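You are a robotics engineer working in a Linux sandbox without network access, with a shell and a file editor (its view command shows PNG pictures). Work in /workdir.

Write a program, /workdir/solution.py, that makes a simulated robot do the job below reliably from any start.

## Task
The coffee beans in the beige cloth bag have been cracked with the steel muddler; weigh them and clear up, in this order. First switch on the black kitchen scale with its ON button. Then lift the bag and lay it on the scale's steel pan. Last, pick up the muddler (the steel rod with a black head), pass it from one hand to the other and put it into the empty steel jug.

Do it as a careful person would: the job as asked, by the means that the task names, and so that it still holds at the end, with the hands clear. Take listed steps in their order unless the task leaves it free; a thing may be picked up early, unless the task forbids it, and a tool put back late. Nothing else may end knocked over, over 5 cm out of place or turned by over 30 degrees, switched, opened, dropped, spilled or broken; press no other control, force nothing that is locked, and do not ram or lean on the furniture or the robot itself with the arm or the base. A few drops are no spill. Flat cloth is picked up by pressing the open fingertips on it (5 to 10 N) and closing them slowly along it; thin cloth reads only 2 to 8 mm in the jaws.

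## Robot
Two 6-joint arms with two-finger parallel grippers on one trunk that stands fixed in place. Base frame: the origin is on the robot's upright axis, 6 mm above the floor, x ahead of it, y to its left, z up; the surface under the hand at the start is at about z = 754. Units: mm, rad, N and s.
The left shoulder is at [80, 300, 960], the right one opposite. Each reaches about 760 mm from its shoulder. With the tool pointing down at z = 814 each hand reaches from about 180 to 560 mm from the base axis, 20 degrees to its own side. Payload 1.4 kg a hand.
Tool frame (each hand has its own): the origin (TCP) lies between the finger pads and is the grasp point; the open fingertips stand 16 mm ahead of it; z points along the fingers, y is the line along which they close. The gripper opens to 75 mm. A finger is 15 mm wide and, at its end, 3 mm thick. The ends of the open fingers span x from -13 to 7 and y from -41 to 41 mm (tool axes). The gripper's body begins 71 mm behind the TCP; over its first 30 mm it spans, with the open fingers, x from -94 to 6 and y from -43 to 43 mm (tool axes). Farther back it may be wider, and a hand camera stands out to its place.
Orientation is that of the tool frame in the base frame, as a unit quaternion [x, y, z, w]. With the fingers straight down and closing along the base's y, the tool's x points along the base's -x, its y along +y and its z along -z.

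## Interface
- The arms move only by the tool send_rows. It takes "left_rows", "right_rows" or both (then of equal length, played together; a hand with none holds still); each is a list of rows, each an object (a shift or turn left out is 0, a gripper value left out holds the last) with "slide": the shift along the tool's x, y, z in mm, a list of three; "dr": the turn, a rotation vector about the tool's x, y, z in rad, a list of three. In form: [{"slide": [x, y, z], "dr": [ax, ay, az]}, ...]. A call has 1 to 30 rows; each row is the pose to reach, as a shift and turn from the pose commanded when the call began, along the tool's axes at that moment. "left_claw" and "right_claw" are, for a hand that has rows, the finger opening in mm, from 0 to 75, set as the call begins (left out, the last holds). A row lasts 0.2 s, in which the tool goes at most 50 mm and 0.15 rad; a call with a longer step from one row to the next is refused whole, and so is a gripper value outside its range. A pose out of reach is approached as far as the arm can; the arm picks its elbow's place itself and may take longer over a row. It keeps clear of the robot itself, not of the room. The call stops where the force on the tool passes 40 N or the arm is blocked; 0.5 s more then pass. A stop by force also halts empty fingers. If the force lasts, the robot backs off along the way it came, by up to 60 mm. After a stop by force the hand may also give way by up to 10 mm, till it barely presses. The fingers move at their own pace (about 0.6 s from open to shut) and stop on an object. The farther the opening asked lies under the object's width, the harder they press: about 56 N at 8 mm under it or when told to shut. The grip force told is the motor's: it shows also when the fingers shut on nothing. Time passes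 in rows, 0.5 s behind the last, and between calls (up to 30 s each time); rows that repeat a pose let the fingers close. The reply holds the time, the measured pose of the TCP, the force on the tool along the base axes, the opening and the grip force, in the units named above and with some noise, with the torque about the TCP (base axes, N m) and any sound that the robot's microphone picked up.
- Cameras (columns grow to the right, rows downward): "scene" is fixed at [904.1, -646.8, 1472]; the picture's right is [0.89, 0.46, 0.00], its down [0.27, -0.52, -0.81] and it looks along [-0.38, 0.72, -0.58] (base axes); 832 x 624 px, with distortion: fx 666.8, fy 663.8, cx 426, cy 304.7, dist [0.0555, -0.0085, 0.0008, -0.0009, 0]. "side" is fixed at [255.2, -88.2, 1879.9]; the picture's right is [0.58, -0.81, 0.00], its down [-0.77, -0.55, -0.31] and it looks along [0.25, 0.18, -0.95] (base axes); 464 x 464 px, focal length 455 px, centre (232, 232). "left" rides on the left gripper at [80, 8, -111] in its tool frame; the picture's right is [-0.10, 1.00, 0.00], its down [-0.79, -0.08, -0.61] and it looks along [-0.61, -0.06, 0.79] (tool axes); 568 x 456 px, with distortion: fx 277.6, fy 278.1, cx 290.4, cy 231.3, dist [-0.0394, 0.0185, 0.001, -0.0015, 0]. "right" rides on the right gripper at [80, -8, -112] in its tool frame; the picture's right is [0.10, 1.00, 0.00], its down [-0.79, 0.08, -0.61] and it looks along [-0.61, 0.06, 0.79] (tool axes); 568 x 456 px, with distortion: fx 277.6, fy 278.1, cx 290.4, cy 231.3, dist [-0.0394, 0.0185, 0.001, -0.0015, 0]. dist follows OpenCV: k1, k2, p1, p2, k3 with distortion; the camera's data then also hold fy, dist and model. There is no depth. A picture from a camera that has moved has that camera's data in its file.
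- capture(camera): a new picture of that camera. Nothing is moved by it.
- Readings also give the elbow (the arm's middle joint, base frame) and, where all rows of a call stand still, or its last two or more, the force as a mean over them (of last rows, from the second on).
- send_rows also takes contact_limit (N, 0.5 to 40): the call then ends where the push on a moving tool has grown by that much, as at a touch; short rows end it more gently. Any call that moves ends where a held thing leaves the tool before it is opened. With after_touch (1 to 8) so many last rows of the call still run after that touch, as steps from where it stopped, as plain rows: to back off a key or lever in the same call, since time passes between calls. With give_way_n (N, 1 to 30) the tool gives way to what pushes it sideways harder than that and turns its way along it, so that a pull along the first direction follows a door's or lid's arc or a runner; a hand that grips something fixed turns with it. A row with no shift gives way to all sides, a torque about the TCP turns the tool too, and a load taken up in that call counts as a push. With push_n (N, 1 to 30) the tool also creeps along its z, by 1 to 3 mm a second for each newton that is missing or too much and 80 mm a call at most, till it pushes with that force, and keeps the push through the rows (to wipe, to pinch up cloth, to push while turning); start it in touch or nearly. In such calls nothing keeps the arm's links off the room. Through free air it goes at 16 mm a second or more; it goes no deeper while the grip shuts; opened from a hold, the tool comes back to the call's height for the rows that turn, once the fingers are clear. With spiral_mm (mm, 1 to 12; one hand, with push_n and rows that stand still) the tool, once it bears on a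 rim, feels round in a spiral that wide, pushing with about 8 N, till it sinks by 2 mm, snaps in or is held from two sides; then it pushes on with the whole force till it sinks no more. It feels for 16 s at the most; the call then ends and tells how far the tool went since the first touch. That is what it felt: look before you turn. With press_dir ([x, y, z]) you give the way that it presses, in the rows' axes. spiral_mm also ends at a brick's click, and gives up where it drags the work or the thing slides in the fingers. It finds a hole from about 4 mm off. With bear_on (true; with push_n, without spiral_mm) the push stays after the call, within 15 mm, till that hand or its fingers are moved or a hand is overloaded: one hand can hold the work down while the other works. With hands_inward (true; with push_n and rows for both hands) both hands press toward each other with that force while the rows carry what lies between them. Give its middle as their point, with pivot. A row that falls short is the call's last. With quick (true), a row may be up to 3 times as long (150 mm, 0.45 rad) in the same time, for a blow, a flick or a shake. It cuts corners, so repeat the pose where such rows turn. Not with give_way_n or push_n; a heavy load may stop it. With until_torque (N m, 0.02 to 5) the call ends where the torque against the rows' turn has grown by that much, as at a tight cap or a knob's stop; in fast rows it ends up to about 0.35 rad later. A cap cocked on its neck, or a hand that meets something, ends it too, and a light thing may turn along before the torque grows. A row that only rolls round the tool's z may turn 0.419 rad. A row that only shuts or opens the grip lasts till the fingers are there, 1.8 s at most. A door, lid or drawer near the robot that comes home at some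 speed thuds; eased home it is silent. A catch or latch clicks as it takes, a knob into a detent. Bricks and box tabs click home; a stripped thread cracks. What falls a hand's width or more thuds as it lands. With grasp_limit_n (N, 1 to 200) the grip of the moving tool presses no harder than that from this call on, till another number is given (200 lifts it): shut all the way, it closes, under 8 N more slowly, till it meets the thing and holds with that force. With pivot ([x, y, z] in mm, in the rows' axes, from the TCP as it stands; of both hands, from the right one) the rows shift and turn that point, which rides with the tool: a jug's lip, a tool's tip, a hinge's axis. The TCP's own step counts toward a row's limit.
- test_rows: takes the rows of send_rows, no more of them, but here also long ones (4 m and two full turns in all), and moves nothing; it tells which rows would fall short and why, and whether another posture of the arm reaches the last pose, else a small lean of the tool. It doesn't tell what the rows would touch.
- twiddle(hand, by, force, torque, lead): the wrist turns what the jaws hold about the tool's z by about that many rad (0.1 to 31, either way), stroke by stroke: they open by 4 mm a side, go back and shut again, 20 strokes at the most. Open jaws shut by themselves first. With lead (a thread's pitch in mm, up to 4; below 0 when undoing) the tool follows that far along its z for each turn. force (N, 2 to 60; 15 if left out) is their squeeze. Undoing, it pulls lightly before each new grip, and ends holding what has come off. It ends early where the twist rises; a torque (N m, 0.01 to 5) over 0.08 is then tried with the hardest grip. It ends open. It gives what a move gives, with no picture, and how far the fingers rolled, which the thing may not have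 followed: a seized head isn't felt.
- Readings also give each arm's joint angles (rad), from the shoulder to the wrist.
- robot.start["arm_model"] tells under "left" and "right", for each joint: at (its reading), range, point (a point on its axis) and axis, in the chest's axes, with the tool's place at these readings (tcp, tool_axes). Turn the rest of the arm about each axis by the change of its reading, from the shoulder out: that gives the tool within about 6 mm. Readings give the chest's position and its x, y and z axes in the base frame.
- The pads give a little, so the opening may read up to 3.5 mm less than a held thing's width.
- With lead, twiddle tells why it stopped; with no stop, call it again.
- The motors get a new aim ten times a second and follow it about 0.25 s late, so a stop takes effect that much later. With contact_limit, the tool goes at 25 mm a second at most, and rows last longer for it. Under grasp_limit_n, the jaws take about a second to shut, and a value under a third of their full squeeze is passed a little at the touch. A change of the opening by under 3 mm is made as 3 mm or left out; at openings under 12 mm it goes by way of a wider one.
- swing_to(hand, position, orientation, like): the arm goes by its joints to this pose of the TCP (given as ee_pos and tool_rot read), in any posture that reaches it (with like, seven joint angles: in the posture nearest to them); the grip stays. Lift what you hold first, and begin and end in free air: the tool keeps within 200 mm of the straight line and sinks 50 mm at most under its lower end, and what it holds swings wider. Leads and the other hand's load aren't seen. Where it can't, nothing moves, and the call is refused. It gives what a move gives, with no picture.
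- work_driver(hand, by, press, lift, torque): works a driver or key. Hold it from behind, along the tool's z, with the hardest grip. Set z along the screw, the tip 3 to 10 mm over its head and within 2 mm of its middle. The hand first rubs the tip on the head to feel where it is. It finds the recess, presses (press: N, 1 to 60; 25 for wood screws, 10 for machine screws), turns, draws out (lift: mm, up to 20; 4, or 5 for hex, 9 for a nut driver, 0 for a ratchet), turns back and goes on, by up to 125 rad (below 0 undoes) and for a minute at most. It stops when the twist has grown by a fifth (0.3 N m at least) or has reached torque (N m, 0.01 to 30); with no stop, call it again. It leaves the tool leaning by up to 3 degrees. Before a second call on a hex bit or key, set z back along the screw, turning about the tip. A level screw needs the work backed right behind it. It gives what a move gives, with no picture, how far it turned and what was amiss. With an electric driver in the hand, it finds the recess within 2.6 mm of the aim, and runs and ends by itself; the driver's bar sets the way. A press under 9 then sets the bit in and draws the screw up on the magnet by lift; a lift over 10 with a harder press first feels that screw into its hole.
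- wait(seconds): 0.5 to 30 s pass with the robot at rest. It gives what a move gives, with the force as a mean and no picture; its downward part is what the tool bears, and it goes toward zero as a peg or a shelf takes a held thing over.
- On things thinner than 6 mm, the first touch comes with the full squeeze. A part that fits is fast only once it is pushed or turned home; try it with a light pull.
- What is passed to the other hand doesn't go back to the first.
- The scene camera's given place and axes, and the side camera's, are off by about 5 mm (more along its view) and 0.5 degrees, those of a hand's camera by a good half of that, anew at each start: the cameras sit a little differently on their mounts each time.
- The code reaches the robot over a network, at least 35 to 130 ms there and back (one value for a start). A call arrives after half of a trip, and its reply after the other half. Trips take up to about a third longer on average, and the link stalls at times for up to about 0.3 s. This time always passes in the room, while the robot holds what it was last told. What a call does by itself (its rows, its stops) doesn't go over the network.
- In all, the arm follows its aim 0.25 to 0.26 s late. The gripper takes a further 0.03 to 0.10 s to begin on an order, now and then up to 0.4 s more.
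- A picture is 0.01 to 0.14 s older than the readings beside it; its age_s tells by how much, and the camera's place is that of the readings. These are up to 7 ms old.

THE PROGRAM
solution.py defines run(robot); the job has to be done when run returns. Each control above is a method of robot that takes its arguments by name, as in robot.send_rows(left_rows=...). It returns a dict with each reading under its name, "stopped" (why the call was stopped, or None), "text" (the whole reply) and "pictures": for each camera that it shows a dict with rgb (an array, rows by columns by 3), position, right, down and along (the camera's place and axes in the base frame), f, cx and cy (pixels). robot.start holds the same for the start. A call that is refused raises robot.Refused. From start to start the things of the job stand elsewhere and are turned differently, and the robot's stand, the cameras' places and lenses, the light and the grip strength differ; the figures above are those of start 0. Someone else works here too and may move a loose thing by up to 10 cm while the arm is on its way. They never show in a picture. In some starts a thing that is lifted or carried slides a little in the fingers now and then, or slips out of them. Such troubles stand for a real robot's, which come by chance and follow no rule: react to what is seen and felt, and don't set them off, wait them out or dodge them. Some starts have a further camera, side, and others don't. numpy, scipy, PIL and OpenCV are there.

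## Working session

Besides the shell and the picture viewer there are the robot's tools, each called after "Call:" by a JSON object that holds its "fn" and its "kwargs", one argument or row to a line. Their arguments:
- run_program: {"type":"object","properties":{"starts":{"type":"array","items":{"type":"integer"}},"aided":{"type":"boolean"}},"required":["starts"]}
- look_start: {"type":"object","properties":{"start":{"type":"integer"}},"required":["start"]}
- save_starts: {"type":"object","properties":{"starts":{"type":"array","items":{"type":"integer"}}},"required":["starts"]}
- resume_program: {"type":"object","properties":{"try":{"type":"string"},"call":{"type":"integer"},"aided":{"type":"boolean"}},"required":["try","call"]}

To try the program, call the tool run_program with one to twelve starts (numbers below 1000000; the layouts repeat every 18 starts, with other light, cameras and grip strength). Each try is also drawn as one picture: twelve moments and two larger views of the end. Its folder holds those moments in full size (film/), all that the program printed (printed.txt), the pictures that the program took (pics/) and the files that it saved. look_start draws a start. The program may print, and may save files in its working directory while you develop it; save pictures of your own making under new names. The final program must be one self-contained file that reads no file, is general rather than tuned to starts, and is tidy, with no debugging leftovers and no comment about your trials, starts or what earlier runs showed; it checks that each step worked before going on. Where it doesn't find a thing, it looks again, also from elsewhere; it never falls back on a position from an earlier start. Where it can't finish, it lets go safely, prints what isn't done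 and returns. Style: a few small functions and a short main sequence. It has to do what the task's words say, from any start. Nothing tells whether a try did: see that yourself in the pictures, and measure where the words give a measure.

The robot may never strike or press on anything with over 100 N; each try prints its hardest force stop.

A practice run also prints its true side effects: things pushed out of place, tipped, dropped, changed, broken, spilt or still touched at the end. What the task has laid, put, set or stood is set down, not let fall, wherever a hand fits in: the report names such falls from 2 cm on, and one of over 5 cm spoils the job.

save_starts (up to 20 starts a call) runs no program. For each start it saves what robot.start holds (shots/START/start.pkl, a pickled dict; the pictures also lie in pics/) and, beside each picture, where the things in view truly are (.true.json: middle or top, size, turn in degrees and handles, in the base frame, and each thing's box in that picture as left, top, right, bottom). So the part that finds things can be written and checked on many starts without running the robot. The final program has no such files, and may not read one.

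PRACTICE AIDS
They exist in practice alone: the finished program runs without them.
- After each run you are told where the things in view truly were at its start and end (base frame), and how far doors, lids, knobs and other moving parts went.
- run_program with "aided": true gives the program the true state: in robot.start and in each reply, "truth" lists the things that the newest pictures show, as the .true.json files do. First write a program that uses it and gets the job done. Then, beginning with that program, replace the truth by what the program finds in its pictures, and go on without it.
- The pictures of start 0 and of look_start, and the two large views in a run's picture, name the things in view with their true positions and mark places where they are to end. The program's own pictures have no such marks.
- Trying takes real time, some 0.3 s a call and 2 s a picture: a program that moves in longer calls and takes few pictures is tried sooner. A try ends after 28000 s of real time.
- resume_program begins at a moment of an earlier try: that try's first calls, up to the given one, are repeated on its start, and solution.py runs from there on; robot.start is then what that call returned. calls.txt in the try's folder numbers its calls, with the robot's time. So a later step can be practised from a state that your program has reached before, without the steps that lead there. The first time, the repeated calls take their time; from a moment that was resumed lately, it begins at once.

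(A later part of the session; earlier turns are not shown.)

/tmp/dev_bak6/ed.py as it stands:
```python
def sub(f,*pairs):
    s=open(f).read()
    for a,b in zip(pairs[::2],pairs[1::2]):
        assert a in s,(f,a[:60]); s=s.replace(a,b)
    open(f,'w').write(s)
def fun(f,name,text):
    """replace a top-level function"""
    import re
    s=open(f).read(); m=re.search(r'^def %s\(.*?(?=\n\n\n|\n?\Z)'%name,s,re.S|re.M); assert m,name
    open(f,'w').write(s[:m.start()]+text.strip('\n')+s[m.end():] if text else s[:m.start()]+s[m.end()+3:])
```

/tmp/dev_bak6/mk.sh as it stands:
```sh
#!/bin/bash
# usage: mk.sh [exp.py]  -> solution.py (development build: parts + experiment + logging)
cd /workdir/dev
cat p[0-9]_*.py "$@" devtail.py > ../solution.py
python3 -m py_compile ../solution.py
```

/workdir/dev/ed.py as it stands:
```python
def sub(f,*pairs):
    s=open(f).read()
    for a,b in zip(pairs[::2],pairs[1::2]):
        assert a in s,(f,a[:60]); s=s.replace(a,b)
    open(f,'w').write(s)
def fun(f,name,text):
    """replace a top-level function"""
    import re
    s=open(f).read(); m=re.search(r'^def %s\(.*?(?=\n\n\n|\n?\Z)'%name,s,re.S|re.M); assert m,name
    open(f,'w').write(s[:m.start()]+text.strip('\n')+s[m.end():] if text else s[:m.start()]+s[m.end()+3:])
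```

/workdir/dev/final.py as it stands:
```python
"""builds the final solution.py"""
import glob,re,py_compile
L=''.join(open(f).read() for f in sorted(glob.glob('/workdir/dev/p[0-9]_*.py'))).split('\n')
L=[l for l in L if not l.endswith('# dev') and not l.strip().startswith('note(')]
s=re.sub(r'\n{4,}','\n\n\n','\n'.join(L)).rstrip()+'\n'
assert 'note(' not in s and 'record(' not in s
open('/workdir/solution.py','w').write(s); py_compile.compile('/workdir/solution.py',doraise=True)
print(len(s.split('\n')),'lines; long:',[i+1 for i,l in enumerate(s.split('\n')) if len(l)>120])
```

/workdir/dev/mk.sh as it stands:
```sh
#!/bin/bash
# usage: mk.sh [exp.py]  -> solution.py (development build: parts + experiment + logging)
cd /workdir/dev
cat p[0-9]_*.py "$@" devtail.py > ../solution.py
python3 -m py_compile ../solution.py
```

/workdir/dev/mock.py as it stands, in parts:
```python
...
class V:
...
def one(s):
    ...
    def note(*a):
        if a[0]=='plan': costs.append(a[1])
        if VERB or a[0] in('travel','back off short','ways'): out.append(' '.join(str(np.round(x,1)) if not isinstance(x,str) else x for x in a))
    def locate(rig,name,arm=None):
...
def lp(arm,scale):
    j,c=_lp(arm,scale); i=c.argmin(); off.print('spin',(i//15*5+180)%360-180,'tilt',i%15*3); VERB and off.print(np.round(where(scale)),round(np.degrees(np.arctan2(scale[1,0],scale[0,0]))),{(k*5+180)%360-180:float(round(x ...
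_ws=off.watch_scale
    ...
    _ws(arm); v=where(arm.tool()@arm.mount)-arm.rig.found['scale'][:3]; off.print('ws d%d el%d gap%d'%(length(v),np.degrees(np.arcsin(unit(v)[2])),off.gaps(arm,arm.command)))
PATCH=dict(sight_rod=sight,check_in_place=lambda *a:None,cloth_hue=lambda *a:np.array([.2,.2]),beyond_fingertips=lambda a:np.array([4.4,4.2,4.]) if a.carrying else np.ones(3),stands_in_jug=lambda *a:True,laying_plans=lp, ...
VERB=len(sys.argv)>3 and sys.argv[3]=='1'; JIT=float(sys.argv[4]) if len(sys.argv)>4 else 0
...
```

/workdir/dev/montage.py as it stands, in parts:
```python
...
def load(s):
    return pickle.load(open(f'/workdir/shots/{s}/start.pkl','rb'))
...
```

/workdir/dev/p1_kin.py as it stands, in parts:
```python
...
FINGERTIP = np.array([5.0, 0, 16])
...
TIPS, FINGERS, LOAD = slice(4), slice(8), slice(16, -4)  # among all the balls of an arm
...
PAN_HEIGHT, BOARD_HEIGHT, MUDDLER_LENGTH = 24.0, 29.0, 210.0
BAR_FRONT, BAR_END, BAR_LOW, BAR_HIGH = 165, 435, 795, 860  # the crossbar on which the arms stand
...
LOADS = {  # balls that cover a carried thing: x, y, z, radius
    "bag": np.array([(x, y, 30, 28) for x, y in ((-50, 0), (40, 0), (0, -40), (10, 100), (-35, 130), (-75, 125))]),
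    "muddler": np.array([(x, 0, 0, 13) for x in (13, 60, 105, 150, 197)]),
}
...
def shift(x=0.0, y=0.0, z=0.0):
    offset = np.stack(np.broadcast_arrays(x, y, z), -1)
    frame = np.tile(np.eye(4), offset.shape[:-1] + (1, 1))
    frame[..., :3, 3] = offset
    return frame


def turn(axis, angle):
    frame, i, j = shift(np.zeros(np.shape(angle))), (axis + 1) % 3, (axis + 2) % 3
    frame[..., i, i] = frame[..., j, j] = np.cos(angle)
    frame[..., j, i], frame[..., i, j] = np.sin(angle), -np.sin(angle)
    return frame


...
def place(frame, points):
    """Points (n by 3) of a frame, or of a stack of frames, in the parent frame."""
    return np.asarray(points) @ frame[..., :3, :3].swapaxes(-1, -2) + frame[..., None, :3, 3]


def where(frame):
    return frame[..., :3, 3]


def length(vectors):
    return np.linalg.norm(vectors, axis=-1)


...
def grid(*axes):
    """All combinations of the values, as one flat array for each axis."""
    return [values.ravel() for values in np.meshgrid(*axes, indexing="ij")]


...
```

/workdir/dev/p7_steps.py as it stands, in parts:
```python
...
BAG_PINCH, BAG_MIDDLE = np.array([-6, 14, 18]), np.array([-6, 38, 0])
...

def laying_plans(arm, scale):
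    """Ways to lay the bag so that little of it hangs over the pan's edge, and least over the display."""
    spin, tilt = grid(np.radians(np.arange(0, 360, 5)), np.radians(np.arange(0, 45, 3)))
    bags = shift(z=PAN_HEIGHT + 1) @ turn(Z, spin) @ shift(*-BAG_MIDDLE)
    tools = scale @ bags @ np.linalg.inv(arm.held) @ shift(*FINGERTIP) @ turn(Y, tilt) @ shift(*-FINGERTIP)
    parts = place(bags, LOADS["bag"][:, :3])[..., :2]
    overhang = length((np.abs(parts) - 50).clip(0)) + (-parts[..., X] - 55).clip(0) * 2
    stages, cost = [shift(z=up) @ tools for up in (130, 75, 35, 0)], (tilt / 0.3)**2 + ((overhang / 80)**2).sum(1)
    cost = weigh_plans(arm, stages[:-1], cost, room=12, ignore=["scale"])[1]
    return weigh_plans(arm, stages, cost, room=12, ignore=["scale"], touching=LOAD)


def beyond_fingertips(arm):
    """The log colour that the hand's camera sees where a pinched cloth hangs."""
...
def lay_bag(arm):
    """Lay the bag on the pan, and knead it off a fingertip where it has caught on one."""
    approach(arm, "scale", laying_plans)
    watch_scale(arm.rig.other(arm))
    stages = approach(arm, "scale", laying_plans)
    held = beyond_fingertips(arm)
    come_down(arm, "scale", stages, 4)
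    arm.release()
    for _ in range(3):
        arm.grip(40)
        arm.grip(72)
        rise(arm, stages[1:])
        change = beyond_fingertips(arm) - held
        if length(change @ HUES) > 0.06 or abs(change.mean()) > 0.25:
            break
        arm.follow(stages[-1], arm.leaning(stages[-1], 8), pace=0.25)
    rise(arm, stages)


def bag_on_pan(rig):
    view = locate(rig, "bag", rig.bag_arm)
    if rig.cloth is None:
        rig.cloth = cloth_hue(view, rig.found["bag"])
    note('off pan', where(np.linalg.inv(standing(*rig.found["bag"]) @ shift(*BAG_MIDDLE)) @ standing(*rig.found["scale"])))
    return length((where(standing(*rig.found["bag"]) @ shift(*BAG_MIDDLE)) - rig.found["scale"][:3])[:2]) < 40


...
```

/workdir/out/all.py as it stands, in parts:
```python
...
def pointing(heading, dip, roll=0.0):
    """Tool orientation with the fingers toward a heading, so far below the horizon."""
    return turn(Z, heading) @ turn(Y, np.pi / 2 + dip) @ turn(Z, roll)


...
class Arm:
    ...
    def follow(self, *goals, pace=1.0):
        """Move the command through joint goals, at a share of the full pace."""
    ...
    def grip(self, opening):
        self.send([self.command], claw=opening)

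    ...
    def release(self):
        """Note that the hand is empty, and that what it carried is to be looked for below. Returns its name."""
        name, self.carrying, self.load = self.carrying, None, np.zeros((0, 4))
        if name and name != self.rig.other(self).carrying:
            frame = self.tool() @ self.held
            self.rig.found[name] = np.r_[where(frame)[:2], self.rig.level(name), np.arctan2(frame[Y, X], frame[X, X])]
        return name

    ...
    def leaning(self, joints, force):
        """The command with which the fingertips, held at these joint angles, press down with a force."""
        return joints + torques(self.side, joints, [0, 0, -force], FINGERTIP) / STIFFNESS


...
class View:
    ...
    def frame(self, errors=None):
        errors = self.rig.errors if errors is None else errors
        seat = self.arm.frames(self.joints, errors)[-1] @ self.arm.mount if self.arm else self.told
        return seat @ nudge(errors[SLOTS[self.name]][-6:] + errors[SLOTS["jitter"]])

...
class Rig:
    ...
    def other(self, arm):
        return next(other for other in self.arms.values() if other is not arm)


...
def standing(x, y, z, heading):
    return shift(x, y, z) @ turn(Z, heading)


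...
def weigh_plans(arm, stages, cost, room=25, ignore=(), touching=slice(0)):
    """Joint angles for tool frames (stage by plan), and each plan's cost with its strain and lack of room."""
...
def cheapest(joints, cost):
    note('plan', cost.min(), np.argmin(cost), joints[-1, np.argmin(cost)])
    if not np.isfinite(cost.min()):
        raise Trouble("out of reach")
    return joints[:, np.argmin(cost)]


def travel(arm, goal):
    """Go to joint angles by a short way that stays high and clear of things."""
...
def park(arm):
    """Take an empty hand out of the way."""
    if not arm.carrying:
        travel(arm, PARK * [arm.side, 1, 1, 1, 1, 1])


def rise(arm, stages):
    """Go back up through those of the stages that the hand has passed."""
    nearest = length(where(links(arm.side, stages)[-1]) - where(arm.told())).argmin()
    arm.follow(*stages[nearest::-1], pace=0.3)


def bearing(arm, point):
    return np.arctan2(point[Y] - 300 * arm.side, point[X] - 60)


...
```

View /workdir/out/z.png

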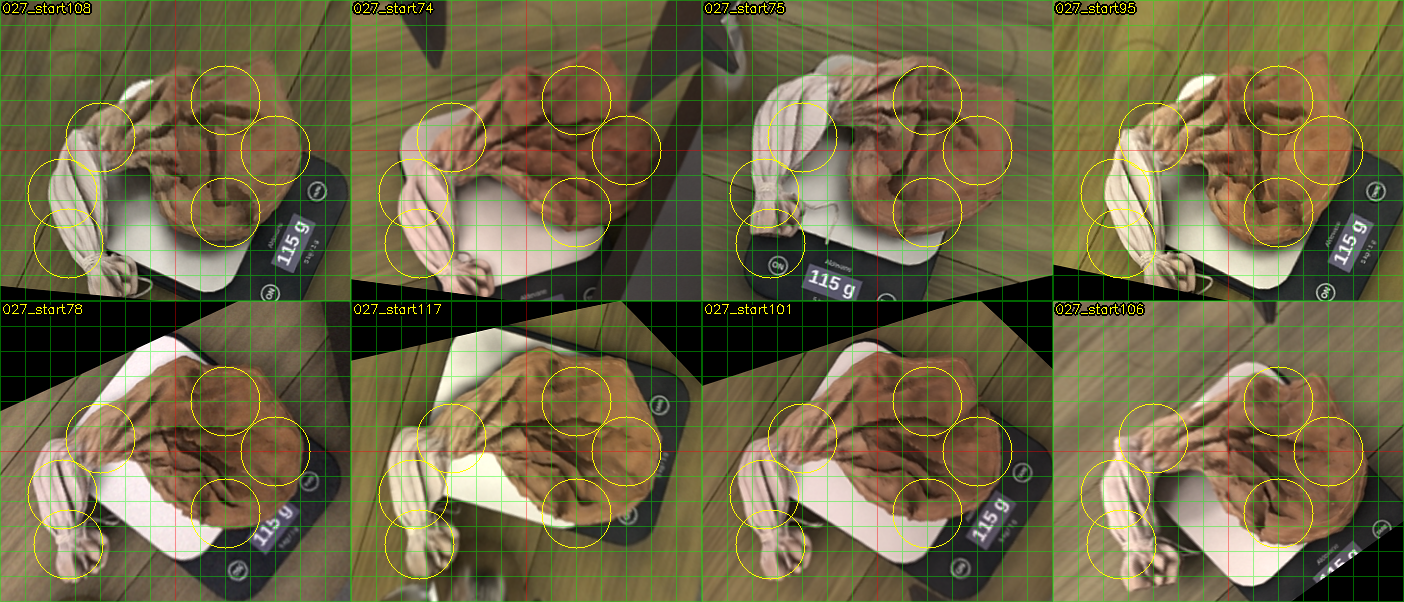

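```bash
cd /workdir/dev; for f in ../runs/027_*/notes.txt; do grep 'off pan' $f | tail -1; done; cat > /tmp/e.py <<'E'
import sys; sys.path.insert(0,'/workdir/dev')
from ed import *
sub('p1_kin.py','''np.array([(x, y, 30, 28) for x, y in ((-50, 0), (40, 0), (0, -40), (10, 100), (-35, 130), (-75, 125))]),''',
'''np.array([(x, y, 30, 28) for x, y in ((-45, 10), (-30, -25), (0, -40), (38, -25), (45, 20),
                                                 (10, 100), (-35, 128), (-80, 115))]),''')
fun('p7_steps.py','laying_plans','''
def laying_plans(arm, scale):
    """Ways to lay the bag so that little of it hangs over the pan's edge, and least over the display."""
    ahead, spin, tilt = grid([0, 8, 16], np.radians(np.arange(0, 360, 5)), np.radians(np.arange(0, 45, 3)))
    bags = shift(ahead) @ scale @ shift(z=PAN_HEIGHT + 1) @ turn(Z, spin) @ shift(*-BAG_MIDDLE)
    tools = bags @ np.linalg.inv(arm.held) @ shift(*FINGERTIP) @ turn(Y, tilt) @ shift(*-FINGERTIP)
    parts = place(np.linalg.inv(scale) @ bags, LOADS["bag"][:, :3])[..., :2]
    overhang = length((np.abs(parts) - 50).clip(0)) + 2 * (-parts[..., X] - 55).clip(0)
    cost = (tilt / 0.3)**2 + (ahead / 14)**2 + ((overhang / 90)**2).sum(1) + (3 - off_bar(bags) / 8).clip(0)**2
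    stages = [shift(z=up) @ tools for up in (130, 75, 35, 0)]
    cost = weigh_plans(arm, stages[:-1], cost, room=12, ignore=["scale"])[1]
    return weigh_plans(arm, stages, cost, room=12, ignore=["scale"], touching=LOAD)
''')
sub('p7_steps.py','def laying_plans','''def off_bar(bag):
    """Room between the crossbar and a bag that has this frame."""
    return (place(bag, LOADS["bag"][:, :3])[..., X] - LOADS["bag"][:, 3]).min(-1) - BAR_FRONT


def laying_plans''',
'''    for _ in range(3):
        arm.grip(40)
''','''    for again in range(3):
        if again:
            arm.follow(stages[-1], arm.leaning(stages[-1], 8), pace=0.25)
        arm.grip(40)
''','''            break
        arm.follow(stages[-1], arm.leaning(stages[-1], 8), pace=0.25)
''','''            break
''','''    return length((where(standing(*rig.found["bag"]) @ shift(*BAG_MIDDLE)) - rig.found["scale"][:3])[:2]) < 40
''','''    bag = standing(*rig.found["bag"])
    note('off bar', off_bar(bag))
    return length(where(bag @ shift(*BAG_MIDDLE))[:2] - rig.found["scale"][:2]) < 33 and off_bar(bag) > 0
''')
sub('mock.py',"'tilt',i%15*3)","'tilt',i%15*3,'ahead',i//1080*8)","c.reshape(-1,15).min(1)","c.reshape(3,-1,15).min((0,2))")
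E
python3 /tmp/e.py; python3 final.py; export OMP_NUM_THREADS=1; time python3 mock.py 0 18 | cut -c1-160
```

```text
140 off pan [-0.16, -3.74, -29.0]
144 off pan [-10.33, -7.94, -29.0]
138 off pan [-10.91, 1.09, -29.0]
167 off pan [20.57, 5.71, -29.0]
161 off pan [-23.18, 21.25, -29.0]
142 off pan [4.63, -0.67, -29.0]
144 off pan [3.65, 4.19, -29.0]
139 off pan [-11.29, 0.22, -29.0]
1273 lines; long: []
 0 11s rows 988 costs [1.1 0.1 1.1 3.2 2.5 0.6 0.  0.6 1.6 1.1 0.7 1.1 0.1 0.  0.2 0.5 0.2] !! spin -15 tilt 0 ahead 0; !! ws d423 el42 gap41; !! spin -15 tilt 
 1 11s rows 1009 costs [1.7 0.1 1.7 3.  1.6 0.7 0.4 0.7 1.7 1.1 0.6 1.1 0.  0.  0.2 0.2 0.2] !! spin -20 tilt 0 ahead 0; !! ws d426 el37 gap46; !! spin -20 tilt
 2 10s rows 1023 costs [3.  0.5 3.  1.8 0.2 4.2 0.7 4.2 2.4 0.9 1.  0.9 1.6 0.4 0.  0.4 0. ] !! spin 35 tilt 12 ahead 8; !! ws d413 el33 gap55; !! spin 35 tilt 
 3 11s rows 1057 costs [1.1 0.1 1.1 2.5 0.7 1.3 0.1 1.3 1.6 1.  0.7 1.  0.  0.  0.2 0.2 0.2] !! spin 5 tilt 3 ahead 8; !! ws d414 el42 gap42; !! spin 5 tilt 3 a
 4 11s rows 1042 costs [1.1 0.1 1.1 3.3 2.9 0.7 0.1 0.7 1.5 1.  0.7 1.  0.  0.  0.3 0.3 0.3] !! spin -35 tilt 0 ahead 0; !! ws d420 el42 gap52; !! spin -35 tilt
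 5 11s rows 1086 costs [1.1 0.1 1.1 3.1 2.  1.5 0.1 1.5 1.6 1.  0.7 1.  0.  0.  0.2 0.3 0.2] !! spin -20 tilt 3 ahead 0; !! ws d420 el42 gap36; !! spin -20 tilt
 6 11s rows 928 costs [1.6 0.1 1.6 2.4 0.6 1.4 0.2 1.4 2.5 2.4 0.8 2.4 0.8 0.9 0.1 0.2 0.1] !! spin -15 tilt 12 ahead 0; !! ws d427 el32 gap77; !! spin -15 tilt
 7 11s rows 993 costs [1.1 0.1 1.1 3.4 3.2 0.6 0.1 0.6 1.6 1.  0.6 1.  0.  0.  0.2 0.3 0.2] !! spin -15 tilt 0 ahead 0; !! ws d421 el42 gap48; !! spin -15 tilt 
 8 11s rows 1006 costs [1.9 1.8 1.9 1.7 0.2 1.2 0.5 1.2 2.  1.1 0.7 3.3 7.9 2.4 0.5 0.  0.4 4.7 0.4] !! spin -60 tilt 6 ahead 8; !! ws d429 el31 gap65; !! spin 
 9 11s rows 907 costs [1.3 0.1 1.3 2.5 0.6 3.8 0.1 3.8 1.8 1.  1.2 1.  1.2 0.4 0.  0.4 0. ] !! spin 25 tilt 18 ahead 8; !! ws d423 el45 gap63; !! spin 25 tilt 1
10 11s rows 965 costs [1.3 0.  1.3 3.  1.5 1.1 0.1 1.1 1.6 1.1 0.7 1.1 0.  0.  0.3 0.4 0.3] !! spin -5 tilt 6 ahead 8; !! ws d408 el43 gap49; !! spin -5 tilt 6 
11 11s rows 1057 costs [1.3 0.1 1.3 2.7 1.  2.  0.4 2.  1.8 0.9 0.8 0.9 1.5 0.5 0.1 0.3 0.1] !! spin -60 tilt 9 ahead 0; !! ws d412 el33 gap36; !! spin -60 tilt
12 11s rows 946 costs [1.4 0.  1.4 3.1 1.7 0.7 0.  0.7 1.4 1.  0.7 1.  0.  0.  0.2 0.7 0.2] !! spin -20 tilt 0 ahead 0; !! ws d417 el43 gap52; !! spin -20 tilt 
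13 12s rows 1001 costs [1.1 0.1 1.1 3.1 1.7 0.6 0.  0.6 1.6 1.1 0.7 1.1 0.1 0.1 0.  2.  0. ] !! spin -15 tilt 0 ahead 0; !! ws d423 el42 gap38; !! spin -15 tilt
14 11s rows 990 costs [1.1 0.  1.1 3.1 1.5 0.6 0.  0.6 1.6 1.1 0.7 1.1 0.1 0.  0.3 0.4 0.3] !! spin -15 tilt 0 ahead 0; !! ws d423 el42 gap40; !! spin -15 tilt 
15 11s rows 958 costs [1.2 0.  1.2 3.4 2.7 1.6 0.2 1.6 1.9 0.9 1.  0.9 0.1 0.  0.2 0.4 0.2] !! spin -45 tilt 9 ahead 0; !! ws d426 el32 gap53; !! spin -45 tilt 
16 11s rows 1003 costs [1.3 0.1 1.3 2.5 0.8 1.6 0.4 1.6 2.4 0.9 2.5 0.9 0.6 0.1 0.  0.3 0. ] !! spin -55 tilt 6 ahead 0; !! ws d414 el33 gap36; !! spin -55 tilt
17 11s rows 1013 costs [1.1 0.1 1.1 3.2 2.6 0.6 0.1 0.6 1.6 1.4 0.7 1.4 0.1 0.  0.  0.8 0. ] !! spin -15 tilt 0 ahead 0; !! ws d418 el41 gap57; !! spin -15 tilt
real	1m45.258s
user	3m22.241s
sys	0m4.439s
```

```bash
cd /workdir/dev; cat > /tmp/e.py <<'E'
import sys; sys.path.insert(0,'/workdir/dev')
from ed import *
fun('p7_steps.py','set_down','''
def set_down(arm):
    """Lay what the hand carries on free ground among the things, near where it was and as flat as the hand can."""
    rig, things = arm.rig, np.array(list(arm.rig.found.values()))
    thing, part, aside, dip, roll = grid(range(len(things)), np.linspace(0, 0.8, 5), np.linspace(-1.2, 1.2, 9),
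                                         np.linspace(0.1, 1.9, 16), np.linspace(-2, 2, 13))
    away = part * (things[thing, :2] - rig.origin[:2]).T
    tools = shift(*away) @ pointing(bearing(arm, rig.origin) + aside, dip, roll) @ shift(*-arm.load[:, :3].mean(0))
    droop = -place(tools, arm.load[:, :3])[..., Z].min(1)
    stages = [shift(*rig.origin) @ shift(z=droop + up) @ tools for up in (120, 40, 8)]
    cost = droop / 10 + length(away.T) / (5 if arm.carrying == "bag" else 200)
    note('droop', *[x[weigh_plans(arm, stages, cost, room=8)[1].argmin()] for x in (droop, away.T, dip, roll)])
    stages = cheapest(*weigh_plans(arm, stages, cost, room=8))
    park(rig.other(arm))
    travel(arm, stages[0])
    arm.follow(*stages[1:], arm.leaning(stages[-1], 2), pace=0.2)
    arm.release()
    arm.grip(60)
    rise(arm, stages)
''')
E
cp p7_steps.py /tmp/p7.bak; python3 /tmp/e.py; sed "s/^PATCH=dict(/def wr(a): raise Trouble('x')\nPATCH=dict(watch_rod=wr,/; s/'back off short','ways'/'droop'/" mock.py > mock2.py; export OMP_NUM_THREADS=1; python3 mock2.py 0 18 | sed 's/costs.*put_away: x;//' | cut -c1-200
```

```text
 0 13s rows 995  droop 17.2 [-0.  0.] 0.2 1.7; !! Not done: pass the muddler over and put it into the jug
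 1 14s rows 1027  droop 27.5 [-21.2 126.6] 0.3 -1.7; !! Not done: pass the muddler over and put it into the jug
 2 13s rows 1029  droop 15.8 [246.5 308.3] 0.3 1.7; !! Not done: pass the muddler over and put it into the jug
 3 13s rows 1081  droop 20.3 [-0.  0.] 0.3 2.0; !! Not done: pass the muddler over and put it into the jug
 4 14s rows 1048  droop 17.2 [-0.  0.] 0.2 1.7; !! Not done: pass the muddler over and put it into the jug
 5 13s rows 1093  droop 17.2 [-0.  0.] 0.2 1.7; !! Not done: pass the muddler over and put it into the jug
 6 12s rows 951  droop 31.4 [49.7 75.8] 0.5 -1.7; !! Not done: pass the muddler over and put it into the jug
 7 14s rows 1021  droop 17.2 [-0.  0.] 0.2 1.7; !! Not done: pass the muddler over and put it into the jug
 8 14s rows 993  droop 17.2 [-0.  0.] 0.2 1.7; !! Not done: pass the muddler over and put it into the jug
 9 12s rows 922  droop 30.4 [46.  92.4] 0.6 -1.7; !! Not done: pass the muddler over and put it into the jug
10 14s rows 965  droop 17.2 [-0.  0.] 0.2 1.7; !! Not done: pass the muddler over and put it into the jug
11 12s rows 1055  droop 31.4 [12.7 99.5] 0.5 -1.7; !! Not done: pass the muddler over and put it into the jug
12 14s rows 945  droop 17.2 [-0.  0.] 0.2 1.7; !! Not done: pass the muddler over and put it into the jug
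13 13s rows 1016  droop 18.2 [-0.  0.] 0.5 2.0; !! Not done: pass the muddler over and put it into the jug
14 14s rows 987  droop 17.2 [-0.  0.] 0.2 1.7; !! Not done: pass the muddler over and put it into the jug
15 12s rows 977  droop 31.4 [ 8.4 47. ] 0.5 -1.7; !! Not done: pass the muddler over and put it into the jug
16 12s rows 1029  droop 4.3 [334.1 394.1] 0.7 2.0; !! Not done: pass the muddler over and put it into the jug
17 13s rows 1020  droop 18.2 [-0.  0.] 0.5 2.0; !! Not done: pass the muddler over and put it into the jug
```

```bash
cd /workdir/dev; ./mk.sh
```

```text
(no output)
```

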